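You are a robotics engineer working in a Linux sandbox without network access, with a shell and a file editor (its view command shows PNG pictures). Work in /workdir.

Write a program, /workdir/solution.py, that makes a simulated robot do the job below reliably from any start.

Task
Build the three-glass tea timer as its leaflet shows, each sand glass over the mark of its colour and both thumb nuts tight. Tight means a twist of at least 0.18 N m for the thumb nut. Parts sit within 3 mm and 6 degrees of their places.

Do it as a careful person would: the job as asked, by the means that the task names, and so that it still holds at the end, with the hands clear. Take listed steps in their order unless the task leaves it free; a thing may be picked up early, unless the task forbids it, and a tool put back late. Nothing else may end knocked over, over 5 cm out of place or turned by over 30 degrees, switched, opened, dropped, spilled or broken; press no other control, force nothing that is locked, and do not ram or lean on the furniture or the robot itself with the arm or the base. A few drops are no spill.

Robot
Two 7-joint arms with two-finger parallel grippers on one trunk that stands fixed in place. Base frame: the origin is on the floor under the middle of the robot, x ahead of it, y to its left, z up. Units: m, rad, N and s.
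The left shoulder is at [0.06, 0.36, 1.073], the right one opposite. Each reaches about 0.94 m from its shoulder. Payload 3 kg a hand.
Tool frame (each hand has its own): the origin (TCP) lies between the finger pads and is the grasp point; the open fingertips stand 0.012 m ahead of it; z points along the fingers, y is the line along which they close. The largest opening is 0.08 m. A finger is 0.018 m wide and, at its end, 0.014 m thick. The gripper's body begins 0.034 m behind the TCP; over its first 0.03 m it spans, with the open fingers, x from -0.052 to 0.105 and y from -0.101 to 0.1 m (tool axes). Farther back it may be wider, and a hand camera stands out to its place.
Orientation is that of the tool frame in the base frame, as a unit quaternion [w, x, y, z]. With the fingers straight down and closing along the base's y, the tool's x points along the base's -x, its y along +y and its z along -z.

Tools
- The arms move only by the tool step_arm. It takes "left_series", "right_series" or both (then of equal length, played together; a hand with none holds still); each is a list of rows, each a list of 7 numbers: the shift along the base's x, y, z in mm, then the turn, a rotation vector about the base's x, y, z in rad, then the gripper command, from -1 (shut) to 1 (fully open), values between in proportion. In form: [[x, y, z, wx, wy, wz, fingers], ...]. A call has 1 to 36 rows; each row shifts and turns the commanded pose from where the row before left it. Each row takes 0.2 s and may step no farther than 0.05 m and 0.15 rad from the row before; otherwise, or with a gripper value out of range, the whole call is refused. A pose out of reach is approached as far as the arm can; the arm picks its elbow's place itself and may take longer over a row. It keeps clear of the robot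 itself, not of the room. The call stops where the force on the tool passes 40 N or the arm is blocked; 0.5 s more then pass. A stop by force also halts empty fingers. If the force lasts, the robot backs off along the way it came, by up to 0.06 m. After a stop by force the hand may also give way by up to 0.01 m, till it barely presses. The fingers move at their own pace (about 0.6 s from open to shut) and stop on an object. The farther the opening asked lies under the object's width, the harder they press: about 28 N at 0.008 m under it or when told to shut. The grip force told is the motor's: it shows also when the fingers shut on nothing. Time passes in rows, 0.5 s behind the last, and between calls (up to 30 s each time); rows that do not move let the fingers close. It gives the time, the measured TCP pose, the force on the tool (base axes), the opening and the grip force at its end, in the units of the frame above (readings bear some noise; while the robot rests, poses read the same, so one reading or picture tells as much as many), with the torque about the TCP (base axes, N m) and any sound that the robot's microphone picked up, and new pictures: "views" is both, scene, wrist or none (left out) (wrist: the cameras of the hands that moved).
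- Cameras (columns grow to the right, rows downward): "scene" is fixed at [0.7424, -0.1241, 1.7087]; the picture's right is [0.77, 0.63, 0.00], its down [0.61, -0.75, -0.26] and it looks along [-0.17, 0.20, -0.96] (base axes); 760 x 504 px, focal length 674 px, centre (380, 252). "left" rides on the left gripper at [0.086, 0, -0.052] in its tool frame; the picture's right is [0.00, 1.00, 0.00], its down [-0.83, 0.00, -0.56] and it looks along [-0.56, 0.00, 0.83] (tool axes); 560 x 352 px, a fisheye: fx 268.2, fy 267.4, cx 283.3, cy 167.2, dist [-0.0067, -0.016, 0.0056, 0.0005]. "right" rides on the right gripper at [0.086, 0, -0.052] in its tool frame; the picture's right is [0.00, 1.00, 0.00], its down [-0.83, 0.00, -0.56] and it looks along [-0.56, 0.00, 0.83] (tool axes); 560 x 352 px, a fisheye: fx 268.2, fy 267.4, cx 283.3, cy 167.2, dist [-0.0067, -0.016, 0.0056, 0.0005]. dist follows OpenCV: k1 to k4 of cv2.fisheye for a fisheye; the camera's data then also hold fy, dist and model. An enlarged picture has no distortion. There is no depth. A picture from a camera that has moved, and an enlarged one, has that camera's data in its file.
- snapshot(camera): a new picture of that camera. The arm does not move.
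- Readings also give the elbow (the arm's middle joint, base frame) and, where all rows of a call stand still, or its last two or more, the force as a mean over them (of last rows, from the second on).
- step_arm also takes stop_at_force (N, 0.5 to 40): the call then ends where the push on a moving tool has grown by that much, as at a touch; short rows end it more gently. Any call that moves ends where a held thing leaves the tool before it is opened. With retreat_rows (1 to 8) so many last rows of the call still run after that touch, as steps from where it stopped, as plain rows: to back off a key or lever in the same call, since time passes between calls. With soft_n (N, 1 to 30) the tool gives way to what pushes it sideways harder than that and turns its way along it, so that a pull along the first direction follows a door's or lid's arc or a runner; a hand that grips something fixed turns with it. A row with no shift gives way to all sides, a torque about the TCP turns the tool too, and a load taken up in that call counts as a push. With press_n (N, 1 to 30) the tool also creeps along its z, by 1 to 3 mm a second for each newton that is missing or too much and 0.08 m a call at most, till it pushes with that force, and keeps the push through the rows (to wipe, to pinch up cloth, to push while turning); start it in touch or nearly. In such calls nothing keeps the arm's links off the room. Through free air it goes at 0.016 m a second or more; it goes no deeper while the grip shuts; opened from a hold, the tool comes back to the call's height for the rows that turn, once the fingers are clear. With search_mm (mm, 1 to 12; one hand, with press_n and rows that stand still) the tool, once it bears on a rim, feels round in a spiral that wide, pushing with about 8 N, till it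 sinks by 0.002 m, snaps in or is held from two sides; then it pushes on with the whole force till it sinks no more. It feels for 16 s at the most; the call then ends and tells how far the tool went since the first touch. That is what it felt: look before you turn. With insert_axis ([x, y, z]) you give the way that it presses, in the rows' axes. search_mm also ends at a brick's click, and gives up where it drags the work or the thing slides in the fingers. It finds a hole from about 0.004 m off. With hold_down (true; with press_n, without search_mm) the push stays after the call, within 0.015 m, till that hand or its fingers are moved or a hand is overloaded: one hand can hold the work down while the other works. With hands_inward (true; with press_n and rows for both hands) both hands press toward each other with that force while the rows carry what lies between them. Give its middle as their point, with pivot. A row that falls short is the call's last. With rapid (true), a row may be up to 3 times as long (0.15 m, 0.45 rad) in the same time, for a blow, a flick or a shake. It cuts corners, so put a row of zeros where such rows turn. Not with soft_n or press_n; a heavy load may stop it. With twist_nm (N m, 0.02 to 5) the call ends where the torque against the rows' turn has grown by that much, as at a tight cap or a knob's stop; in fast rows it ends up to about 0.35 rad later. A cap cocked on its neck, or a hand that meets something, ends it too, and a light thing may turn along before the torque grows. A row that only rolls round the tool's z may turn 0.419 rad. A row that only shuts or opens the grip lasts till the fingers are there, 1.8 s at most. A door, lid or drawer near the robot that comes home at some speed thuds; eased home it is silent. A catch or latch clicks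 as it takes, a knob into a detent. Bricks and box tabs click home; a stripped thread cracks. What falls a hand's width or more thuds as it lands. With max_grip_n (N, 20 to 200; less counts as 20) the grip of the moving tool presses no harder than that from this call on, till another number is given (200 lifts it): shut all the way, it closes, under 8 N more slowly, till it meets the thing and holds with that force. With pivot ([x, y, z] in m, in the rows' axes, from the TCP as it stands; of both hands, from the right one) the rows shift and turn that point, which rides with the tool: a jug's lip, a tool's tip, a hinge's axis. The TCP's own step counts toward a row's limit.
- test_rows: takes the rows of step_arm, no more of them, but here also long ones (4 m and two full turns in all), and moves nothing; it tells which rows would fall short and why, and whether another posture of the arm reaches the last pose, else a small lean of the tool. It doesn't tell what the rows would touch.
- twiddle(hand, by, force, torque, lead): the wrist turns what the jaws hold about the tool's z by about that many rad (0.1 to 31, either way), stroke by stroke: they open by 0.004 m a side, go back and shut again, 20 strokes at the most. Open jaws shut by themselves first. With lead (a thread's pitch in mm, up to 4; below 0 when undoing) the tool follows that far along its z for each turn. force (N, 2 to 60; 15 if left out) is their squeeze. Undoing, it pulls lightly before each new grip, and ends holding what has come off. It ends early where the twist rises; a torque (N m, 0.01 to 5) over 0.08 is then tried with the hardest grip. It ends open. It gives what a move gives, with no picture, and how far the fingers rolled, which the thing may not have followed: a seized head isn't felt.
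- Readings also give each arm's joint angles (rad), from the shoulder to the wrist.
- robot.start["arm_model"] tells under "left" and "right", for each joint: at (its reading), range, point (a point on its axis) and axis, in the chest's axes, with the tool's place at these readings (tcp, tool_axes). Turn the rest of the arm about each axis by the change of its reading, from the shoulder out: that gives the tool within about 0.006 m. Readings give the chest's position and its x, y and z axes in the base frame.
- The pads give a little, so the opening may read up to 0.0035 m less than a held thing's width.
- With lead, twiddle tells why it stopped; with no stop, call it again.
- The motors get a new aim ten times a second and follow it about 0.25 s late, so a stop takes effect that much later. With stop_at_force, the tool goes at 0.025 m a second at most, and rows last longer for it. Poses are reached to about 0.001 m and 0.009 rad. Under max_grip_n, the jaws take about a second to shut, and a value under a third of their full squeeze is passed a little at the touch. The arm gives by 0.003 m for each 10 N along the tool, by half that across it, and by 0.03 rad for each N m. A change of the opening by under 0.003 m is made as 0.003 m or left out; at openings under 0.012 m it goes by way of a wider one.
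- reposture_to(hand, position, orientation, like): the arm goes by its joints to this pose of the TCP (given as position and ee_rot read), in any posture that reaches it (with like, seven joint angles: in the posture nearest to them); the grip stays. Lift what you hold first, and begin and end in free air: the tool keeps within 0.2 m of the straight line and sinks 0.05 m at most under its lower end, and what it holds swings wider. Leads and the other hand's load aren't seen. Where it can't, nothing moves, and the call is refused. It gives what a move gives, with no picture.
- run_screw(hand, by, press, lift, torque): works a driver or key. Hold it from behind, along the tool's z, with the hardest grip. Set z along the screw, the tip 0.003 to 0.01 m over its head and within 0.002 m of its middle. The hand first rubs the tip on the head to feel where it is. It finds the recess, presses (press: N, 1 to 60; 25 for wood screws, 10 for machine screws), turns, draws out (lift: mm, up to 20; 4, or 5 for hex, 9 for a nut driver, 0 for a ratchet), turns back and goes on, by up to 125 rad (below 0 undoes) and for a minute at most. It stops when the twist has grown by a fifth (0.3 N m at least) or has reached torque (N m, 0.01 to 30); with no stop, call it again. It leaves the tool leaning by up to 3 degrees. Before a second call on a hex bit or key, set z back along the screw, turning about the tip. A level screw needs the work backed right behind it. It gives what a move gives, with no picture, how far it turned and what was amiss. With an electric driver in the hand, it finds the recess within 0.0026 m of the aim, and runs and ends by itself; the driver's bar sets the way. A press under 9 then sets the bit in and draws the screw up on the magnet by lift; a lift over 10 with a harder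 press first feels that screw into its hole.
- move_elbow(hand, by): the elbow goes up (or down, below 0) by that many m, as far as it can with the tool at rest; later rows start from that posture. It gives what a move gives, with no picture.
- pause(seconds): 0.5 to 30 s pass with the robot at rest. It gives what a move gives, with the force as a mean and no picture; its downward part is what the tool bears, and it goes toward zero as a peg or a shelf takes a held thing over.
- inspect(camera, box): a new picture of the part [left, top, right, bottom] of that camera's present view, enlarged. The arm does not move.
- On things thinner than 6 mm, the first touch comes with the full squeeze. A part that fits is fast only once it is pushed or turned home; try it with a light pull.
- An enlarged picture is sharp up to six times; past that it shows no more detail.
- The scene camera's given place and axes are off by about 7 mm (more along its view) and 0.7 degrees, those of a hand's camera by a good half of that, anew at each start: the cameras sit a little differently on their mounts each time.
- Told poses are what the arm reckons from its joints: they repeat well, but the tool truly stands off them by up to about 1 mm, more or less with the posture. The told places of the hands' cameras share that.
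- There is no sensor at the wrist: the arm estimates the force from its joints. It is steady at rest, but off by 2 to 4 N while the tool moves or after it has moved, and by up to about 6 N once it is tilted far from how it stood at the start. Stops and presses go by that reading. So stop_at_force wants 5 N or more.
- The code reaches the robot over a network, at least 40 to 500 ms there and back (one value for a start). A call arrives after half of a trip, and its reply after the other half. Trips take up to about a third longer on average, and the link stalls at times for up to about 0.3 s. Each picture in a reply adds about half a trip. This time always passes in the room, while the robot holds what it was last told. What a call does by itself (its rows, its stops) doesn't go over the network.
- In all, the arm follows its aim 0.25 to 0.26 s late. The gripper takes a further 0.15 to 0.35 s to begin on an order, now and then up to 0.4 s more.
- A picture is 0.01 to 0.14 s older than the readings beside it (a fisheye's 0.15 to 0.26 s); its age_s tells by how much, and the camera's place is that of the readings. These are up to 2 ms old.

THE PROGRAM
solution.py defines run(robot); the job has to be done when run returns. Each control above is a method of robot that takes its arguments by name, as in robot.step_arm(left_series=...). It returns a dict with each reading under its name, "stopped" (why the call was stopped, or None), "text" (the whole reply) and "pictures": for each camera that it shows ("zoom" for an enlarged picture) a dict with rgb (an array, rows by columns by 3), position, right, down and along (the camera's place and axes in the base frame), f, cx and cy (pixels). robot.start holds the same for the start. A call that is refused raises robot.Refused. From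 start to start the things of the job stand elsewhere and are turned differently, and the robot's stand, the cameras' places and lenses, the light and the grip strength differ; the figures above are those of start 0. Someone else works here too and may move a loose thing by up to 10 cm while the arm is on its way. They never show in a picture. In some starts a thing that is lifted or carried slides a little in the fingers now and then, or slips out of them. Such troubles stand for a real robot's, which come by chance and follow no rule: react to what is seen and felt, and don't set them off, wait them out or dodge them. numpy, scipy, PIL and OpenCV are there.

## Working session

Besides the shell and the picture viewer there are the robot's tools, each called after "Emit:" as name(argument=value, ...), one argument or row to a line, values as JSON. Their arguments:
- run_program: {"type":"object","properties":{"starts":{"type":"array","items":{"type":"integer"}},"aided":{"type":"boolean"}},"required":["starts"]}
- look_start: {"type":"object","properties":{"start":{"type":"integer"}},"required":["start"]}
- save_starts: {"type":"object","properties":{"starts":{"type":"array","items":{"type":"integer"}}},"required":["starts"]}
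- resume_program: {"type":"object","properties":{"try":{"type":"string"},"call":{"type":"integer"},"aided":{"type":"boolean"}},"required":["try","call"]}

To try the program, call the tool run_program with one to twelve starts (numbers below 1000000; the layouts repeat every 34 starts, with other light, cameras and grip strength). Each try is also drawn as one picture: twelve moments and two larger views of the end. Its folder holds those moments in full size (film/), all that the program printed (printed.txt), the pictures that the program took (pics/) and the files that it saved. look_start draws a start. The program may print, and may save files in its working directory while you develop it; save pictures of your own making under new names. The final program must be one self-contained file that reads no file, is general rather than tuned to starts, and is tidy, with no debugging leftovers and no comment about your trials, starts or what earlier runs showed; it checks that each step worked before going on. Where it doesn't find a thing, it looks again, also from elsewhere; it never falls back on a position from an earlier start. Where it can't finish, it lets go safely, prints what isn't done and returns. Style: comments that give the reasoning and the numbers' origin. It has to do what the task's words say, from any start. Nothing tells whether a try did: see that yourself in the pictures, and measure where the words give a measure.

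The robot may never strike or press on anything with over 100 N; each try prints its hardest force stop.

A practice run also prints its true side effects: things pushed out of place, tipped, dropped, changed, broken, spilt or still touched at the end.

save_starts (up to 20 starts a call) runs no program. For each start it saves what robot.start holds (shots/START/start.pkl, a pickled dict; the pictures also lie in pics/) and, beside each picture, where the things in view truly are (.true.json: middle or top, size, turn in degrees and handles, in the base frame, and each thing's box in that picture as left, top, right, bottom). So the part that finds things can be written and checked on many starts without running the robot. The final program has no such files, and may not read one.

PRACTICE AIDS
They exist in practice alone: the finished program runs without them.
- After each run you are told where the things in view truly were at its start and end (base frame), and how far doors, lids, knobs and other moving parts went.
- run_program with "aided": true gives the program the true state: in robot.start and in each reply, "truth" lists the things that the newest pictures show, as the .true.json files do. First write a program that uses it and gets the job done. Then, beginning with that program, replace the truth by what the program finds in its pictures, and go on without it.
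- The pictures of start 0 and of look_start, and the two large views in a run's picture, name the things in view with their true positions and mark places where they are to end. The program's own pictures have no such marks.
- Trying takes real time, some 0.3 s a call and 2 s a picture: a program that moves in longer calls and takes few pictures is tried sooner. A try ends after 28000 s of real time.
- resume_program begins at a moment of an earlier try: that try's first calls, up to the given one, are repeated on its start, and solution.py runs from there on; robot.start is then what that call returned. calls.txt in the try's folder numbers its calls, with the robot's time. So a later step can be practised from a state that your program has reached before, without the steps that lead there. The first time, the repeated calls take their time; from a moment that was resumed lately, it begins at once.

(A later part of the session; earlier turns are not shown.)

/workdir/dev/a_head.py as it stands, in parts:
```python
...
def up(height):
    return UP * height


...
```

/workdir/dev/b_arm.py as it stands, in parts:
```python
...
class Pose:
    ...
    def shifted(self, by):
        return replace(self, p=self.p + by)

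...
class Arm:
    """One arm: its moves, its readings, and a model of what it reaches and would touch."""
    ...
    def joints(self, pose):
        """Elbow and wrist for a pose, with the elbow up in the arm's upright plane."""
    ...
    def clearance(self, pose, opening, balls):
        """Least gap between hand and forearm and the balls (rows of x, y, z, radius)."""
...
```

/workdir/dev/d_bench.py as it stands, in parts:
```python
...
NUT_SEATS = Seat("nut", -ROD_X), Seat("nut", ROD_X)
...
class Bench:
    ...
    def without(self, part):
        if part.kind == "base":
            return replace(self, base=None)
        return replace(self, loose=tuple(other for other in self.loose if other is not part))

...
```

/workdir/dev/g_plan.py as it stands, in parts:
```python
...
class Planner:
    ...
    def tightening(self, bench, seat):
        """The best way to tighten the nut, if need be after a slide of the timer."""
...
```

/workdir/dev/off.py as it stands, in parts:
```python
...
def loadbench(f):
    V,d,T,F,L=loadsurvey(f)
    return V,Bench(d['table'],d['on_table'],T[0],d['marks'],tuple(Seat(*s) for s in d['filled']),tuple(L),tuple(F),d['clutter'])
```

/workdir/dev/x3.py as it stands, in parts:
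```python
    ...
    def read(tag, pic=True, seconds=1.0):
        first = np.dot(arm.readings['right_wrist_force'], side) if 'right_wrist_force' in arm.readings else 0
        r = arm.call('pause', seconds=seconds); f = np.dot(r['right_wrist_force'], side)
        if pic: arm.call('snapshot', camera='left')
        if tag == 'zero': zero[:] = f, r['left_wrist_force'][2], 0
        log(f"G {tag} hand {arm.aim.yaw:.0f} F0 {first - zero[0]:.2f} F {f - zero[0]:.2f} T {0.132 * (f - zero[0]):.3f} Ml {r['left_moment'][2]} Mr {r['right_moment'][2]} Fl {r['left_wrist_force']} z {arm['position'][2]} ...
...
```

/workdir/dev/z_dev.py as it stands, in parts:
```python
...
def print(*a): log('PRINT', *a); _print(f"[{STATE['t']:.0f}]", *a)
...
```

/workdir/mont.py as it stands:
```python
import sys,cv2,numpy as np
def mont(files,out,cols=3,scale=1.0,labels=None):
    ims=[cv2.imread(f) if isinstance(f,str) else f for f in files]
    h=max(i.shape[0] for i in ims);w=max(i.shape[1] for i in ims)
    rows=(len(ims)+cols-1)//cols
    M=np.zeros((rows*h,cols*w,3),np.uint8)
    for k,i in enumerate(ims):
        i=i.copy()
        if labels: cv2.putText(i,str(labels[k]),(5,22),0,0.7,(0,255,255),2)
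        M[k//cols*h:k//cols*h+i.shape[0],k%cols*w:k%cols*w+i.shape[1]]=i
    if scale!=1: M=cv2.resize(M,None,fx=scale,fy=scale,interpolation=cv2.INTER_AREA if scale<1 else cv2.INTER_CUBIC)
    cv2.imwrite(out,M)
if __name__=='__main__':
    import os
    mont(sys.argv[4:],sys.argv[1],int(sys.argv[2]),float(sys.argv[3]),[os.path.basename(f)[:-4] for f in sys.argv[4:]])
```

```bash
cd /workdir; for s in 15 3; do grep -B5 "passed its lim" runs/023_start$s/log.txt | grep -v PRINT | cut -c1-210 | grep -v "^--" | head -42; grep "> screw_home" runs/023_start$s/log.txt | cut -c1-200; done
```

```text
[1240 #616] press 15 z 0.8639 F [-3.9, 2.1, 15.1]
[1248 #619] stroke 100 P15 T 0.175 slack 0.0000 z 0.8641 rel -169.0 nz 0.8560 byaw -12.0 Fh [-2.4, 0.8, -1.1] g 21.1 
[1250 #621]    fit64 see_timer base 0.71 d [-1.4  1.   0. ] r [ 0.   0.  -0.5] err [-1.9  0.   0.3] -0.6
[1258 #626] settle miss [-0.8 -0.4 -0.2] [ 0.1 -0.1  0.3] 
[1266 #631] press 15 z 0.8637 F [-7.7, 4.5, 24.7]
[1268 #632]    stop left [0.4738, 0.0796, 0.8637] [-0.1, 0.0, 2.6] stopped in row 6 (left hand): the force on the tool passed its limit a
[1274 #635]    reposture left [0.5601, 0.22, 1.1502] [0.295, -0.131, -0.021, 2.016, 0.0, 1.257, 0.276] [0.0989, 0.35, 1.397]
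[1436 #716] press 12 z 0.8639 F [-3.3, 2.5, 13.9]
[1444 #719] stroke 100 P12 T 0.162 slack 0.0000 z 0.8637 rel -176.0 nz 0.8560 byaw -15.0 Fh [-1.5, 1.8, -0.5] g 21.1 
[1445 #721]    fit71 see_timer base 0.79 d [-1.8  1.2  0.1] r [ 0.   0.  -0.3] err [-1.5 -0.5  0.3] -0.2
[1454 #726] settle miss [ 0.1  0.3 -0.2] [-0.1  0.1  0.3] 
[1458 #729] press 15 z 0.8638 F [-4.2, 2.8, 15.1]
[1466 #731]    stop left [0.4729, 0.0799, 0.864] [-2.2, -0.2, 1.7] stopped in row 4 (left hand): the force on the tool passed its limit a
[1484 #744] press 15 z 0.864 F [-4.5, 3.3, 16.4]
[1493 #747] stroke 100 P15 T 0.016 slack 0.0000 z 0.864 rel -180.0 nz 0.8560 byaw -15.0 Fh [-2.0, 2.3, -0.8] g 20.7 
[1495 #749]    fit73 see_timer base 0.79 d [-1.7  1.2  0.1] r [ 0.   0.  -0.3] err [-1.4 -0.   0.3] -0.5
[1503 #754] settle miss [ 0.7  0.3 -0.4] [-0.1 -0.2  0.5] 
[1508 #757] press 15 z 0.8651 F [-6.1, 2.8, 16.6]
[1510 #758]    stop left [0.4687, 0.0811, 0.8636] [1.0, -0.1, 0.8] stopped in row 6 (left hand): the force on the tool passed its limit a
[1516 #761]    reposture left [0.56, 0.2206, 1.1506] [0.239, -0.133, 0.031, 2.016, 0.002, 1.258, 0.269] [0.0981, 0.348, 1.3971]
[1625 #809]    fit77 see_timer base 0.75 d [-1.1 -3.7  0.4] r [ 0.   0.  -2.5] err [-1.3  0.4 -0.4] -0.2
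[1633 #814] settle miss [0.7 0.7 1. ] [-0.1  0.1  0. ] 
[1642 #817] stroke 100 P0 T -0.004 slack 0.0000 z 0.8636 rel 178.0 nz 0.8560 byaw -17.0 Fh [-2.8, 1.6, 0.6] g 21.0 
[1643 #819]    fit78 see_timer base 0.73 d [ 0.7 -1.5  0.6] r [0.  0.  0.6] err [-1.6 -0.1  0.2] -0.6
[1649 #821] settle miss [0.2 0.1 0.1] [0.1 0.1 0.6] 
[1654 #823]    stop left [0.471, 0.081, 0.8641] [-2.3, 0.1, 1.6] stopped in row 12 (left hand): the force on the tool passed its limit 
[1661 #826]    reposture left [0.5595, 0.2191, 1.1503] [0.171, -0.131, 0.098, 2.014, 0.012, 1.262, 0.267] [0.098, 0.3449, 1.3969]
[664 #317] > screw_home ('left cost 0.7 first [0.598  0.0643 0.8619] 61 stroke 270 stop [0.4669 0.118  0.8502] 146 -60', 0.064)
[1011 #491] > screw_home ('left cost 0.7 first [0.4731 0.08   0.863 ] 56 stroke 210 stop [0.5997 0.0164 0.8513] -38 -60', -0.064)
[1364 #674] > screw_home ('left cost 0.7 first [0.4761 0.0797 0.8638] 56 stroke 210 stop [0.5988 0.0088 0.8521] -42 -60', -0.064)
[1609 #800] > screw_home ('left cost 0.5 first [0.4702 0.0842 0.8638] 56 stroke 210 stop [0.5888 0.0099 0.8532] 164 45', -0.064)
[837 #541] press 12 z 0.8675 F [0.5, 2.0, 9.5]
[844 #544] stroke 100 P12 T 0.153 slack 0.0000 z 0.8637 rel 21.0 nz 0.8560 byaw 3.0 Fh [0.0, 0.7, -0.6] g 24.1 
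[845 #546]    fit57 see_timer base 0.68 d [-0.4  0.5 -0.3] r [0.  0.  0.1] err [-0.9  0.3  0.1] 1.2
[851 #551] settle miss [-0.6 -0.4  0.5] [ 0.4 -0.3  0.5] 
[857 #556] press 15 z 0.8643 F [-2.2, 1.1, 18.1]
[858 #557]    stop left [0.4944, 0.1732, 0.8641] [2.7, -1.6, 0.8] stopped in row 2 (left hand): the force on the tool passed its limit a
[864 #560]    reposture left [0.5607, 0.2203, 1.1502] [0.319, -0.131, -0.044, 2.016, -0.007, 1.255, 0.276] [0.099, 0.3511, 1.3969]
[869 #562] > take_stock 
[873 #564]    stop right [0.3584, 0.2005, 1.148] [0.2, 1.3, -1.2] stopped in row 8 (left hand): the force on the tool passed its limit a
[1221 #761] settle miss [-0.3  0.1  1. ] [0.3 0.  0.5] 
[1228 #764] stroke 100 P0 T -0.034 slack 0.0000 z 0.862 rel 7.0 nz 0.8560 byaw -18.0 Fh [-1.2, 0.8, 0.9] g 24.5 
[1230 #766]    fit71 see_timer base 0.86 d [ 0.1 -0.4 -0.1] r [ 0.   0.  -0.1] err [ 1.3 -0.6 -1.1] 0.6
[1234 #770] settle miss [-0.2 -0.2 -0.1] [0.1 0.1 0.5] 
[1238 #773] press 12 z 0.8643 F [-3.2, 1.1, 12.7]
[1244 #775]    stop left [0.4684, 0.1616, 0.8643] [1.9, 0.1, -0.8] stopped in row 3 (left hand): the force on the tool passed its limit a
[1479 #924]    fit79 see_timer base 0.81 d [-0.9 -3.3 -0. ] r [ 0.   0.  -2.2] err [-0.   0.6  0.5] 0.2
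[1485 #929] settle miss [0.2 0.2 0.1] [ 0.1 -0.1  0.3] 
[1492 #932] stroke 100 P0 T 0.181 slack 0.0000 z 0.8642 rel -77.0 nz 0.8560 byaw -20.0 Fh [1.0, 0.6, 0.8] g 24.1 
[1493 #934]    fit80 see_timer base 0.79 d [ 0.1 -0.4 -0.1] r [0. 0. 0.] err [-0.9  0.2  0.4] 0.2
[1498 #939] settle miss [-0.3 -0.3 -0.2] [0.  0.  0.6] 
[1500 #940]    stop left [0.3874, 0.1586, 0.8642] [-4.1, -0.8, 4.6] stopped in row 1 (left hand): the force on the tool passed its limit a
[1506 #942] stroke 100 P0 T 0.251 slack 0.0000 z 0.864 rel -91.0 nz 0.8560 byaw -20.0 Fh [0.9, 0.9, 0.8] g 23.9 
[1507 #944]    fit81 see_timer base 0.80 d [ 0.9 -0.3  0. ] r [0.  0.  0.2] err [-1.   0.9  0.4] 0.4
[1512 #949] settle miss [ 0.5 -0.5  0.6] [ 0.1 -0.4  0.5] 
[1514 #950]    stop left [0.3877, 0.1586, 0.8643] [1.4, -0.2, -0.3] stopped in row 1 (left hand): the force on the tool passed its limit a
[1515 #951]    stop left [0.3873, 0.1587, 0.8643] [2.6, -1.4, 0.1] stopped in row 1 (left hand): the force on the tool passed its limit a
[1515 #952]    stop left [0.3879, 0.1585, 0.8644] [1.7, -2.2, -1.1] stopped in row 1 (left hand): the force on the tool passed its limit a
[1520 #954]    reposture left [0.5604, 0.2205, 1.1498] [0.264, -0.129, 0.007, 2.014, 0.002, 1.258, 0.265] [0.0988, 0.3491, 1.3971]
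[486 #302] > screw_home ('left cost 0.7 first [0.5037 0.1603 0.863 ] 66 stroke 165 stop [0.3671 0.1909 0.8513] 184 -60', 0.064)
[782 #498] > screw_home ('left cost 0.9 first [0.4971 0.1666 0.8638] 66 stroke 165 stop [0.3593 0.1994 0.8521] 155 -60', 0.064)
[940 #599] > screw_home ('left cost 0.7 first [0.4933 0.1731 0.8636] 67 stroke 165 stop [0.3563 0.202  0.8519] 184 -60', 0.064)
[1187 #734] > screw_home ('left cost 0.7 first [0.4645 0.1624 0.8639] 64 stroke 165 stop [0.3449 0.2351 0.8522] 165 -60', 0.064)
[1344 #831] > screw_home ('left cost 0.7 first [0.3867 0.1598 0.8636] 59 stroke 150 stop [0.5035 0.0826 0.8519] -17 -60', -0.064)
[1596 #993] > screw_home ('left cost 0.7 first [0.3821 0.1591 0.8639] 58 stroke 150 stop [0.4957 0.0774 0.8522] -20 -60', -0.064)
```

```bash
cd /workdir; grep -B7 "PRINT Looking again: the left hand did not\|PRINT Looking again: the right hand did not\|PRINT Looking again: the base is not" runs/023_start{4,3,1,23,19}/log.txt | cut -c10-230; grep -B7 -m1 "not caught" runs/023_start17/log.txt | cut -c1-200
```

```text
start4/log.txt-[754 #414]    reposture right [0.5598, -0.2201, 1.1501] [0.326, -0.131, -0.051, 2.014, -0.009, 1.258, 0.276] [0.0998, -0.3511, 1.397]
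start4/log.txt-[771 #425] find base z 0.730 lean 0 0.58 [0.6919 0.0474 0.7299] -47 cpu 11
start4/log.txt-[771 #425] find leaflet z 0.730 lean 0 0.43 [0.617  0.245  0.7299] -1 
start4/log.txt-[771 #425] find leaflet z 0.730 lean 0 0.15 [0.8306 0.2508 0.7299] -1 
start4/log.txt-[771 #425] take_stock ([14.8, 15.5], []) cpu 17
start4/log.txt-[771 #425] > tighten [Seat(kind='nut', x=-0.064, colour=''), Seat(kind='nut', x=0.064, colour='')]
start4/log.txt-[794 #426]    stop left [0.6809, 0.1343, 0.9159] [0.7, 1.2, -1.9] stopped in row 21 (left hand): the arm was blocked (forearm on somethi
start4/log.txt:[794 #426] PRINT Looking again: the left hand did not get where it should (stopped in row 21 (left hand): the arm was blocked (forearm on something outside); the commanded pose is now the measured one).

start3/log.txt-[1047 #674] take_stock ([17.5, 14.8], []) cpu 16
start3/log.txt-[1047 #674] > tighten [Seat(kind='nut', x=-0.064, colour=''), Seat(kind='nut', x=0.064, colour='')]
start3/log.txt-[1069 #676]    reposture left [0.5603, 0.2198, 1.1497] [0.288, -0.131, -0.012, 2.016, -0.005, 1.255, 0.281] [0.0989, 0.3491, 1.397]
start3/log.txt-[1080 #679]    text right hand out of reach, approached as far as the arm can: row 31 (row 31: the arm would meet the other arm; short by 0.012 m and 0.07 rad)
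start3/log.txt-[1081 #680]    text right hand out of reach, approached as far as the arm can: row 1 (row 1: the arm would meet the other arm; short by 0.035 m and 0.0 rad)
start3/log.txt-[1083 #681]    reposture right [0.5598, -0.2199, 1.1503] [0.298, -0.131, -0.023, 2.016, -0.002, 1.257, 0.278] [0.099, -0.35, 1.397]
start3/log.txt-[1090 #682]    text right hand out of reach, approached as far as the arm can: row 31 (row 31: the arm would meet the other arm; short by 0.012 m and 0.07 rad)
start3/log.txt:[1090 #682] PRINT Looking again: the right hand did not get where it should (out of reach).

start1/log.txt-[1188 #695] > tighten [Seat(kind='nut', x=-0.064, colour=''), Seat(kind='nut', x=0.064, colour='')]
start1/log.txt-[1210 #697]    reposture right [0.56, -0.2201, 1.1498] [0.227, -0.134, 0.044, 2.021, 0.005, 1.25, 0.272] [0.097, -0.348, 1.3969]
start1/log.txt-[1225 #701] lower 0.0500 missing 0.0000 at [0.6708, 0.1042, 0.8527] F [1.0, 3.4, -1.1] 
start1/log.txt-[1236 #703]    text right hand out of reach, approached as far as the arm can: row 33 (row 33: the arm would meet the other arm; short by 0.013 m and 0.0 rad)
start1/log.txt-[1242 #705]    reposture right [0.5598, -0.2208, 1.1505] [0.211, -0.134, 0.058, 2.018, 0.005, 1.255, 0.265] [0.0982, -0.347, 1.3972]
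start1/log.txt-[1250 #706]    text right hand out of reach, approached as far as the arm can: row 33 (row 33: the arm would meet the other arm; short by 0.017 m and 0.0 rad)
start1/log.txt-[1257 #709]    reposture right [0.5599, -0.2201, 1.1502] [0.199, -0.131, 0.07, 2.014, 0.01, 1.26, 0.262] [0.0981, -0.3461, 1.397]
start1/log.txt:[1261 #711] PRINT Looking again: the right hand did not get where it should (out of reach).

start23/log.txt-[816 #501] tighten dict_values([np.float64(0.25883426881206456)]) cpu 7
start23/log.txt-[816 #501] > tighten [Seat(kind='nut', x=0.064, colour='')]
start23/log.txt-[820 #503]    reposture left [0.5603, 0.2207, 1.1497] [0.089, -0.131, 0.173, 2.012, 0.026, 1.262, 0.251] [0.0979, 0.3421, 1.3969]
start23/log.txt-[833 #506]    text right hand out of reach, approached as far as the arm can: row 31 (row 31: the arm would meet the other arm; short by 0.016 m and 0.087 rad)
start23/log.txt-[834 #507]    text right hand out of reach, approached as far as the arm can: row 1 (row 1: the arm would meet the other arm; short by 0.033 m and 0.0 rad)
start23/log.txt-[836 #508]    reposture right [0.5598, -0.2201, 1.1498] [0.318, -0.131, -0.044, 2.016, -0.003, 1.257, 0.279] [0.0989, -0.3509, 1.397]
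start23/log.txt-[843 #509]    text right hand out of reach, approached as far as the arm can: row 31 (row 31: the arm would meet the other arm; short by 0.016 m and 0.087 rad)
start23/log.txt:[843 #509] PRINT Looking again: the right hand did not get where it should (out of reach).

start19/log.txt-[1172 #596] settle miss [-0.4 -0.4  0. ] [0.  0.  0.4] 
start19/log.txt-[1180 #600]    reposture left [0.5606, 0.2208, 1.15] [0.255, -0.131, 0.016, 2.016, 0.005, 1.253, 0.265] [0.0991, 0.3491, 1.397]
start19/log.txt-[1184 #602] PRINT Looking again: the nut was not caught.
start19/log.txt-[1184 #602] > take_stock 
start19/log.txt-[1192 #605]    reposture right [0.5597, -0.2203, 1.1501] [0.321, -0.131, -0.045, 2.014, -0.003, 1.26, 0.278] [0.1001, -0.351, 1.3971]
start19/log.txt-[1209 #616]    reposture right [0.5606, -0.2208, 1.1497] [0.3, -0.133, -0.026, 2.018, -0.007, 1.253, 0.279] [0.0991, -0.3499, 1.3971]
start19/log.txt-[1226 #627] find base z 0.729 lean 0 0.19 [0.3227 0.1017 0.729 ] 90 cpu 10
start19/log.txt:[1226 #627] PRINT Looking again: the base is not to be seen.
[944 #539] stroke 270 P0 T 0.010 slack 0.0030 z 0.8668 rel -123.0 nz 0.8590 byaw -14.0 Fh [-1.5, -1.9, -1.3] g 44.3 
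[951 #544] settle miss [0.3 0.  0.7] [-0.1 -0.2  0.6] 
[959 #547] stroke 270 P0 T 0.000 slack 0.0023 z 0.8659 rel -32.0 nz 0.8580 byaw -16.0 Fh [-3.0, -0.4, -0.5] g 43.4 
[966 #552] settle miss [-0.3 -0.2  0.2] [-0.1 -0.2  0.5] 
[974 #555] stroke 270 P0 T -0.159 slack 0.0015 z 0.8657 rel 66.0 nz 0.8580 byaw -17.0 Fh [-1.9, -1.2, 0.4] g 44.1 
[980 #560] settle miss [0.4 0.3 0.4] [-0.3  0.2  0.2] 
[988 #564]    reposture left [0.5598, 0.2203, 1.1505] [0.202, -0.131, 0.066, 2.014, 0.01, 1.258, 0.262] [0.0979, 0.347, 1.3971]
[994 #566] PRINT Looking again: the nut was not caught.
```

```bash
cd /workdir; grep -h "\] stroke" runs/023*/log.txt | awk '$4>100 {printf "%d\n", $7*100}' | sort -n | uniq -c | tr '\n' ';'; echo; ls runs/023_start4 | grep -v "^fit\|^survey" | tr '\n' ' '; sed -n 424,430p runs/023_start4/calls.txt | cut -c1-400; grep -h "> screw_home" runs/02[23]*/log.txt runs/022*/log.txt | grep -o "stop \[.*\] -\?[0-9]* -\?[0-9]*" | awk '{print $NF}' | sort | uniq -c;  grep -h "> run_down" runs/022*/log.txt | grep -o "stop \[.*\] -\?[0-9]* -\?[0-9]*" | awk '{print $NF}' | sort | uniq -c
```

```text
      1 -28;      1 -26;      1 -17;      1 -15;      1 -14;      1 -13;      1 -12;      2 -11;      1 -10;      3 -9;      3 -8;      3 -7;      4 -6;      1 -5;      9 -4;      6 -3;     16 -2;     26 -1;     65 0;     18 1;      4 2;      1 3;      2 4;      1 6;      1 10;
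calls.txt film film.png log.txt map1.png map2.png map3.png map4.png map5.png map6.png map7.png map8.png pics printed.txt solution.py 424 770.9 s pause
425 771.2 s snapshot
426 794.3 s step_arm
427 796.0 s pause
428 798.2 s step_arm
429 801.3 s reposture_to
430 803.5 s step_arm
     16 -60
      2 30
     47 45
      8 -60
      2 30
     14 45
```

```bash
cd /workdir; cat > tmp/h1.py <<'EOF'
exec(open('/workdir/dev/off.py').read())
import pickle
st=pickle.load(open(glob.glob('/workdir/shots/0/start.pkl')[0],'rb'))
class R: start=st
rd=dict(st); arms=[Arm(R,n,rd) for n in ('left','right')]
V,b=loadbench('/workdir/runs/023_start4/survey2.pkl')
arms[0].strength,arms[1].strength=14.8,15.5
P=Planner(arms); P.active=arms[0]
for seat in NUT_SEATS:
    p=P.tightening(b,seat); print(seat,p.cost,p.arm.name,p.stroke,p.stop,bool(p.slide))
    h=p.helper; print(h.joints(p.stop), h.clearance(p.stop,0,b.without(b.base).balls), h.clearance(p.stop.shifted(up(0.06)),0,b.without(b.base).balls))
print([(f.kind,f.p,f.yaw) for f in b.fixtures])
print(st['arm_model']['left'])
EOF
python3 tmp/h1.py
```

```text
Seat(kind='nut', x=-0.064, colour='') 0.8533693984425397 left 270 Pose(p=array([ 0.7073, -0.0346,  0.8528]), yaw=np.float64(103.09456215543537), tilt=45) False
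(array([ 0.3355, -0.2743,  1.2261]), array([ 0.6552, -0.1749,  1.0206])) 0.34327470224776124 0.37848712424232317
Seat(kind='nut', x=0.064, colour='') 0.5926858709078163 right 270 Pose(p=array([0.6765, 0.1294, 0.8528]), yaw=np.float64(-76.9054378445646), tilt=45) False
(array([0.2938, 0.3016, 1.2934]), array([0.567 , 0.2334, 1.0194])) 0.02824492213806838 0.06983646100682417
[('leaflet', array([0.617 , 0.245 , 0.7299]), np.float64(-1.3317501602083228)), ('pillar holder', array([ 0.8466, -0.0597,  0.7299]), np.float64(157.94387796259252)), ('glass holder', array([ 0.5094, -0.0805,  0.7299]), np.float64(-177.93714708289104)), ('bar holder', array([0.4332, 0.0789, 0.7299]), np.float64(155.3772622042787))]
{'at': [0.11292, 0.03246, 0.05847, 2.11639, -0.00192, 0.99309, 0.17226], 'range': [[-2.86234, 2.86234], [-1.72788, 1.72788], [-2.86234, 2.86234], [0.10472, 3.03687], [-2.86234, 2.86234], [-0.57596, 3.12414], [-3.64774, 2.07694]], 'point': [[0.06, 0.36, 0.0], [0.06, 0.36, 0.0], [0.0702, 0.3588, 0.3158], [0.1515, 0.3448, 0.3132], [0.5127, 0.282, 0.1725], [0.5127, 0.282, 0.1725], [0.5994, 0.2669, 0.0654]], 'axis': [[0.0, 0.0, -1.0], [0.1126, 0.9936, 0.0], [-0.0323, 0.0037, -0.9995], [0.1705, 0.9854, -0.0019], [-0.8251, 0.1438, 0.5463], [0.1715, 0.9852, -0.0003], [0.0003, 0.0003, 1.0]], 'slides': [False, False, False, False, False, False, False], 'tcp': [0.5994, 0.2669, -0.0346], 'tool_axes': [[-1.0, 0.0, 0.0003], [0.0, 1.0, -0.0003], [-0.0003, -0.0003, -1.0]]}
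```

```bash
cd /workdir; wc -l dev/*.py; cat build.sh; cat dev/a_head.py dev/b_arm.py
```

```text
    75 dev/a_head.py
   319 dev/b_arm.py
   185 dev/c_parts.py
   122 dev/d_bench.py
    26 dev/e1.py
    25 dev/e2.py
    50 dev/e3.py
    10 dev/e4.py
    40 dev/e5.py
   311 dev/e_see.py
   261 dev/f_find.py
   363 dev/g_plan.py
   520 dev/h_job.py
    59 dev/lib0.py
    75 dev/off.py
    75 dev/t1.py
    98 dev/t2.py
    40 dev/t3.py
     7 dev/truthlib.py
    34 dev/x1.py
    95 dev/x2.py
    52 dev/x3.py
   120 dev/z_dev.py
  2962 total
#!/bin/bash
cd /workdir/dev; cat a_head.py b_arm.py c_parts.py d_bench.py e_see.py f_find.py g_plan.py h_job.py > ../solution.py
[ "$1" = final ] || cat z_dev.py >> ../solution.py
python3 -m py_compile ../solution.py && wc -l ../solution.py
"""Builds the three-glass tea timer: pillars, sand glasses, top bar, thumb nuts.

Only the hand cameras are used. A survey from above finds the parts roughly; each hand
then calibrates its camera on the timer's base. Every part is measured closely before it
is grasped, again in the fingers just before it is fitted, and once more after it is let
go. Hand poses are picked for reach and for clearance from everything that was seen.
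When anything is amiss, the table is surveyed anew, and what has fallen is stood up again.

Lengths are in m, angles in degrees unless a name says otherwise.
"""
import functools
import itertools
from dataclasses import dataclass, field, replace

import cv2
import numpy as np
from scipy.spatial import ConvexHull, cKDTree
from scipy.spatial.transform import Rotation

# ---------------------------------------------------------------------------- the kit
# Sizes measured on the parts in enlarged pictures. Heights count from a part's underside.
BASE_SIZE, BAR_SIZE, WOOD_CHAMFER = (0.160, 0.054, 0.018), (0.160, 0.040, 0.010), 0.0009
ROD_X, ROD_R, ROD_TOP, THREAD_LENGTH = 0.064, 0.003, 0.126, 0.010
POCKET_X, POCKET_R, POCKET_FLOOR = 0.032, 0.014, 0.011
BAR_HOLES = [(-ROD_X, 0.0036), (-POCKET_X, 0.0065), (0.0, 0.0065), (POCKET_X, 0.0065), (ROD_X, 0.0036)]
PILLAR_R, PILLAR_H, BORE_R = 0.00745, 0.090, 0.0035
GLASS_R, GLASS_H, NUB_R = 0.012, 0.105, 0.005
GLASS_CAPS, GLASS_SHOULDER = (0.014, 0.073), 0.096      # clear between its coloured caps; a nub stands on the shoulder
NUT_R, NUT_H, NUT_PITCH = 0.0131, 0.016, 0.001
COLLAR_R, COLLAR_H = 0.007, 0.003       # under the nut, round its blind bore
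TIGHT = 0.18        # N m, as the task asks
COLOURS = ("green", "yellow", "red")
HEIGHTS = {"pillar": PILLAR_H, "glass": GLASS_H, "bar": BAR_SIZE[2], "nut": NUT_H}
BAR_TOP = BASE_SIZE[2] + PILLAR_H + BAR_SIZE[2]
# How high its holder keeps a part off the table, and the holders as blocks (x, size): a board
# with two pegs, a rack, and a plate with two ribs.
HOLDER_LIFT = {"pillar": 0.012, "glass": 0.005, "bar": 0.016, "nut": 0.0}
HOLDER_BLOCKS = {
    "pillar": [(0.0, (0.12, 0.05, 0.012)), (-0.035, (0.006, 0.006, 0.034)), (0.035, (0.006, 0.006, 0.034))],
    "glass": [(0.0, (0.18, 0.05, 0.016))],
    "bar": [(0.0, (0.11, 0.05, 0.004)), (-0.05, (0.01, 0.05, 0.016)), (0.05, (0.01, 0.05, 0.016))]}
# The leaflet's face: width, and how far back and up its top edge lies from its foot.
LEAFLET = (0.42, 0.14, 0.265)

UP = np.array([0.0, 0.0, 1.0])


class Lost(Exception):
    """Something is not where it should be, so the table has to be looked over again."""


def up(height):
    return UP * height


def turn_z(yaw):
    c, s = np.cos(np.radians(yaw)), np.sin(np.radians(yaw))
    return np.array([[c, -s, 0.0], [s, c, 0.0], [0.0, 0.0, 1.0]])


def unit(v):
    return v / np.linalg.norm(v, axis=-1, keepdims=True)


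def heading(v):
    return np.degrees(np.arctan2(v[1], v[0]))


def wrap(angle, period=360.0):
    return (angle + period / 2) % period - period / 2


def flat_distance(a, b):
    return float(np.hypot(*(np.asarray(a)[:2] - np.asarray(b)[:2])))


# ---------------------------------------------------------------------------- the arms
@dataclass(frozen=True)
class Pose:
    """A hand pose. Yaw is the way that its camera looks; tilt swings the fingers from
    straight down toward that way, about the line along which they close."""
    p: np.ndarray
    yaw: float = 0.0
    tilt: float = 0.0

    def R(self):
        c, s = np.cos(np.radians(self.tilt)), np.sin(np.radians(self.tilt))
        return turn_z(self.yaw) @ np.array([[-c, 0.0, s], [0.0, 1.0, 0.0], [-s, 0.0, -c]])

    def shifted(self, by):
        return replace(self, p=self.p + by)

    def at_height(self, z):
        return replace(self, p=np.array([self.p[0], self.p[1], z]))

    def toward(self, other, share):
        return Pose(self.p + share * (other.p - self.p), self.yaw + share * (other.yaw - self.yaw),
                    self.tilt + share * (other.tilt - self.tilt))

    def steps_to(self, other, length, angle):
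        turn = abs(other.yaw - self.yaw) + abs(other.tilt - self.tilt)
        count = int(np.ceil(max(np.linalg.norm(other.p - self.p) / length, turn / angle, 1)))
        return [self.toward(other, (i + 1) / count) for i in range(count)]


# Link lengths, from robot.start["arm_model"]: shoulder to elbow, elbow to wrist, and the
# wrist's place behind and beside the tool's axis.
UPPER_ARM, FOREARM, WRIST_BACK, WRIST_SIDE = 0.3266, 0.3928, 0.207, 0.088
FULL_STRETCH = 0.716     # 3 mm short of a straight arm
LEAST_STRETCH = 0.28     # the elbow joint's other limit
EASY_STRETCH = 0.68      # beyond this the elbow swings fast and the force reading gets poor
ELBOW_OUT = 0.06         # past the shoulder, sideways: no camera watches there, and a wall may be near
# The hand as boxes in tool axes (low corner, high corner): body, counterweight, the
# camera's slanted case in three steps, its strut. The depths come from touching the table with it.
HAND_BOXES = np.array([
    [[-0.033, -0.103, -0.150], [0.033, 0.103, -0.034]],
    [[-0.053, -0.020, -0.090], [-0.030, 0.020, -0.048]],
    [[0.060, -0.018, -0.080], [0.074, 0.018, -0.036]],
    [[0.074, -0.018, -0.080], [0.094, 0.018, -0.048]],
    [[0.094, -0.018, -0.080], [0.106, 0.018, -0.064]],
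    [[0.030, -0.012, -0.110], [0.090, 0.012, -0.050]]])
FINGERTIP, FINGER_WIDTH, FINGER_DEPTH = 0.012, 0.018, 0.017
# The shut fingertips as the camera sees them, measured in enlarged pictures: a black pad
# between grey carriers. Half widths of both, and the z of their near and far ends.
PAD_HALF, CARRIER_HALF, PAD_ENDS = 0.00835, 0.0131, (-0.0055, 0.0098)
# The camera's place and its right, down and along in tool axes, as its pictures tell them.
CAMERA_AT = np.array([0.0864, 0.0, -0.052])
CAMERA_AXES = np.array([[0.0, 1.0, 0.0], [-0.8268, 0.0, -0.5625], [-0.5625, 0.0, 0.8268]])


def finger_reach(tilt):
    """How far the fingertips' lowest corner lies under the TCP."""
    return FINGERTIP * np.cos(np.radians(tilt)) + FINGER_WIDTH / 2 * abs(np.sin(np.radians(tilt)))


def box_distance(points, low, high):
    beyond = np.maximum(np.maximum(low - points, points - high), 0)
    return np.sqrt(np.einsum("...i,...i", beyond, beyond))


def as_balls(points, radius=0.0):
    return np.c_[points, np.full(len(points), radius)]


def segment_distance(points, a, b):
    share = np.clip((points - a) @ (b - a) / ((b - a) @ (b - a)), 0, 1)
    return np.linalg.norm(points - a - share[:, None] * (b - a), axis=1)


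class Arm:
    """One arm: its moves, its readings, and a model of what it reaches and would touch."""

    def __init__(self, robot, name, readings):
        self.robot, self.name = robot, name
        self.readings = readings            # shared: each reply tells of both arms
        self.shoulder = np.add(robot.start["chest position"], robot.start["arm_model"][name]["point"][0])
        self.side = 1 if name == "left" else -1
        # The last joint turns 119 degrees one way from the arm's own direction and 209 the
        # other, mirrored between the arms; 14 are kept in hand.
        self.roll_range = sorted((105.0 * self.side, -195.0 * self.side))
        self.easy_joints = self["joint angles"]
        self.fingers = 1.0
        self.strength = 0.0                 # the force with which they shut on nothing
        self.load = None                    # the part that it holds, in tool axes
        self.waits = False                  # where it is, while the other one works
        self.aim = Pose(np.zeros(3))
        self.camera_error = np.zeros(6)
        self.reading_error = np.zeros(3)    # pictures tell the hand's place with more digits
        self.lens = robot.start["pictures"][name]
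        self.table_colour = None
        self.take_measured_as_aim()

    # ------------------------------------------------------------------------ readings
    def __getitem__(self, reading):
        return self.readings[f"{self.name}_{reading}"]

    @property
    def position(self):
        return self["position"] + self.reading_error

    @property
    def orientation(self):
        return Rotation.from_quat(np.roll(self["ee_rot"], -1)).as_matrix()

    @property
    def held(self):
        return self.load.carried_by(self.position, self.orientation)

    def holds(self, width):
        """The pads give by up to 3.5 mm, and a slipping grip reads next to no force."""
        return -0.0045 < self["width"] - width < 0.003 and self["grip_force"] > 8

    def is_at(self, pose):
        """Within a few times what a plain move is told to miss by."""
        turn = Rotation.from_matrix(pose.R @ self.orientation.T).magnitude()
        return np.linalg.norm(self.position - pose.p) < 0.005 and turn < 0.04

    # ------------------------------------------------------------------------ moves
    def call(self, control, **arguments):
        try:
            reply = getattr(self.robot, control)(**arguments)
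        except self.robot.Refused as refusal:
            raise Lost(f"the robot refused to {control} ({refusal})") from refusal
        self.readings.update(reply)
        return reply

    def take_measured_as_aim(self):
        R = self.orientation
        yaw = heading([R[1, 1], -R[0, 1]])
        self.aim = Pose(self.position, self.aim.yaw + wrap(yaw - self.aim.yaw),
                        np.degrees(np.arctan2(-R[2, 0], -R[2, 2])))
        self.aim_R = R

    def rows_through(self, poses, most):
        """The rows, and the orientation that they end in. What a row may not turn is left to the next."""
        rows, p, R = [], self.aim.p, self.aim_R
        for pose in poses:
            turn = Rotation.from_matrix(pose.R @ R.T).as_rotvec()
            turn *= min(np.radians(most) / (np.linalg.norm(turn) + 1e-9), 1)
            rows.append([float(v) for v in (*(1000 * (pose.p - p)), *turn, self.fingers)])
            p, R = pose.p, Rotation.from_rotvec(turn).as_matrix() @ R
        return rows, R

    def move(self, *goals, step=0.04, turn=7.5, **options):
        """Go through the goals in straight lines. Gives why it stopped early, or None."""
        poses, start = [], self.aim
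        for goal in goals:
            poses += start.steps_to(goal, step, turn)
            start = goal
        for first in range(0, len(poses), 36):
            part = poses[first:first + 36]
            rows, R = self.rows_through(part, max(turn, 8.5))
            reply = self.call("step_arm", **{f"{self.name}_series": rows}, **options)
            if reply["stopped"]:
                self.follow_stop([self.aim, *part], touch="row's line" in reply["stopped"])
                return reply["stopped"]
            self.aim, self.aim_R = part[-1], R
            if "out of reach" in reply["text"] and not self.is_at(self.aim):
                self.take_measured_as_aim()
                return "out of reach"
        return None

    def follow_stop(self, path, touch):
        """Rows are relative, so the aim has to follow what a stop did to it: a touch leaves it
        on the row's line, any other stop puts it where the tool is."""
        near = int(np.argmin([np.linalg.norm(pose.p - self.position) for pose in path]))
        self.aim, self.aim_R = path[near], path[near].R
        if touch:
            along = unit(path[max(near, 1)].p - path[max(near, 1) - 1].p + up(1e-9))
            self.aim = self.aim.shifted(along * (along @ (self.position - self.aim.p)))
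        else:
            self.take_measured_as_aim()

    def fly(self, goal):
        """Straight up to the goal's height, then across: for goals high above everything."""
        start = self.aim.at_height(max(goal.p[2], self.aim.p[2]))
        way = [*self.aim.steps_to(start, 0.04, 7.5), *start.steps_to(goal, 0.04, 7.5)]
        return self.move(*map(self.within_reach, way), step=0.045)

    def unwind(self, pose):
        """Go to the pose by the joints and take the posture of the start again: left to itself, the elbow drifts."""
        quaternion = np.roll(Rotation.from_matrix(pose.R).as_quat(), 1)
        try:
            self.call("reposture_to", hand=self.name, position=pose.p.tolist(), orientation=quaternion.tolist(), like=self.easy_joints)
        except Lost:
            self.fly(pose)
        self.aim = pose
        self.take_measured_as_aim()

    def settle(self, pose, point=np.zeros(3)):
        """Bring a point of the tool to its place in the pose: friction in the joints leaves
        a plain move up to 1 mm off."""
        self.take_measured_as_aim()
        self.move(pose, step=0.01)
        for _ in range(3):
            miss = pose.p + pose.R @ point - self.position - self.orientation @ point
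            if not 0.0003 < np.linalg.norm(miss) < 0.003:
                break
            self.move(self.aim.shifted(miss))

    def lower(self, depth, step=0.005):
        """Go down by so much, or to a touch. Gives how much is missing. The force reading jumps
        now and then, so a touch counts only once it comes twice at the same height."""
        goal, floor, touch = self.aim.shifted(up(-depth)), self.position[2] - depth, np.inf
        while self.move(goal, step=step, stop_at_force=6):
            if touch - self.position[2] < 0.0015:
                return max(self.position[2] - floor, 0.0)
            touch = self.position[2]
            self.move(self.aim.shifted(up(0.003)))
        return 0.0

    def ease_off(self):
        """End a downward press: the aim comes up to where the hand is."""
        if self.position[2] - self.aim.p[2] > 0.0015:
            self.move(self.aim.at_height(self.position[2]), step=0.002)

    def ask_opening(self, width):
        """The fingers go there during the next move."""
        self.fingers = float(np.clip(width / 0.04 - 1, -1, 1))

    def set_opening(self, width):
        self.ask_opening(width)
        self.call("step_arm", **{f"{self.name}_series": [[0.0] * 6 + [self.fingers]]})

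    # ------------------------------------------------------------------------ the model
    def own_yaw(self, p):
        """The yaw that looks straight out from the shoulder."""
        return heading(p - self.shoulder)

    def yaws_for(self, p, yaw, period):
        """Those of yaw + k * period that the wrist can take at p, the least roll first."""
        rolls = wrap(yaw - self.own_yaw(p), period) + period * np.arange(-360 // period, 360 // period + 1)
        return [self.own_yaw(p) + roll for roll in sorted(rolls, key=abs) if self.roll_range[0] <= roll <= self.roll_range[1]]

    def joints(self, pose):
        """Elbow and wrist for a pose, with the elbow up in the arm's upright plane."""
        axis = pose.R[:, 2]
        flange = pose.p - WRIST_BACK * axis - self.shoulder
        forearm = flange
        for _ in range(3):
            side = forearm - (forearm @ axis) * axis
            wrist = flange - WRIST_SIDE / (side @ side) ** 0.5 * side
            span = (wrist @ wrist) ** 0.5
            ahead = np.clip((span ** 2 + UPPER_ARM ** 2 - FOREARM ** 2) / (2 * span), -UPPER_ARM, UPPER_ARM)
            rise = UP - wrist[2] * wrist / span ** 2
            elbow = ahead / span * wrist + ((UPPER_ARM ** 2 - ahead ** 2) / (rise @ rise)) ** 0.5 * rise
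            forearm = wrist - elbow
        return self.shoulder + elbow, self.shoulder + wrist

    def stretch(self, pose):
        return float(np.linalg.norm(self.joints(pose)[1] - self.shoulder))

    def elbow_fits(self, pose):
        """The arm helps a roll toward the wrist's long side by swinging its elbow out, by up to 0.27 of that roll."""
        elbow, wrist = np.subtract(self.joints(pose), self.shoulder)
        swing = -self.side * 0.27 * max(self.side * (self.own_yaw(pose.p) - pose.yaw), 0)
        return self.side * Rotation.from_rotvec(np.radians(swing) * unit(wrist)).apply(elbow)[1] < ELBOW_OUT

    def wrist_fits(self, pose):
        """A tilt must not bring the hand in line with the forearm, where the wrist would whirl
        round, nor take the last joint to its end."""
        if abs(pose.tilt) < 4:
            return True
        elbow, wrist = self.joints(pose)
        axis, left = pose.R[:, 2], unit(np.cross(UP, wrist - self.shoulder))
        bend = axis @ np.cross(left, unit(wrist - elbow)) + 0.4 * abs(axis @ left)
        across, ahead, _ = (pose.p - wrist) @ pose.R[:, [1, 0, 2]] * [-1, -1, 1]
        roll = pose.yaw - self.own_yaw(pose.p)
        roll += wrap(heading([ahead, across]) - roll)
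        return bend > 0.4 and self.roll_range[0] - 5 < roll < self.roll_range[1] + 5

    def within_reach(self, pose):
        """The pose, drawn toward the shoulder, or away from it, and righted, as far as it has to be."""
        outward = unit((pose.p - self.shoulder) * [1, 1, 0])
        while not self.wrist_fits(pose):
            pose = replace(pose, tilt=0.9 * pose.tilt)
        while self.stretch(pose) > FULL_STRETCH:
            pose = pose.shifted(-0.003 * outward)
        while self.stretch(pose) < 0.5 and not self.elbow_fits(pose):
            pose = pose.shifted(0.005 * outward)
        return pose

    def clearance(self, pose, opening, balls):
        """Least gap between hand and forearm and the balls (rows of x, y, z, radius)."""
        height, away = balls[:, 2] - pose.p[2], np.hypot(*(balls[:, :2] - pose.p[:2]).T)
        in_question = height > (np.where(away < 0.17, -0.08, 0.2 * away - 0.02) if abs(pose.tilt) < 50 else -0.13)
        if not in_question.any():
            return np.inf
        elbow, wrist = self.joints(pose)
        points = balls[in_question, :3]
        local = (points - pose.p) @ pose.R
        mirrored = np.c_[local[:, 0], np.abs(local[:, 1]), local[:, 2]]
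        half = opening / 2
        behind = pose.p - pose.R[:, 2] * 0.16
        gaps = [box_distance(local[None], HAND_BOXES[:, :1], HAND_BOXES[:, 1:]).min(axis=0),
                box_distance(mirrored, [-0.009, half, -0.01], [0.009, half + 0.014, FINGERTIP]),
                box_distance(mirrored, [-0.011, half + 0.008, -0.04], [0.011, half + 0.028, -0.012]),
                segment_distance(points, behind, behind - pose.R[:, 2] * 0.1) - 0.052,
                segment_distance(points, wrist, elbow) - 0.085]
        return float((np.min(gaps, axis=0) - balls[in_question, 3]).min())

    def balls(self, pose):
        """The same shape as balls, for the other arm to keep clear of, with 12 mm to spare round the hand."""
        elbow, wrist = self.joints(pose)
        hand = pose.p + np.vstack([solid.surface[::3] for solid in solids_of("hand")]) @ pose.R.T
        behind = pose.p - np.outer(np.linspace(0.16, 0.26, 4), pose.R[:, 2])
        return np.vstack([as_balls(hand, 0.012), as_balls(behind, 0.06), as_balls(np.linspace(wrist, elbow, 9), 0.093)])

    def lowest_point(self, pose):
        """Height of the lowest corner of the hand's body, or of the wrist's underside."""
        down = pose.R[2]
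        body = np.minimum(HAND_BOXES[:, 0] * down, HAND_BOXES[:, 1] * down).sum(axis=1).min()
        return pose.p[2] + min(body, -WRIST_BACK * down[2] - 0.085)
```

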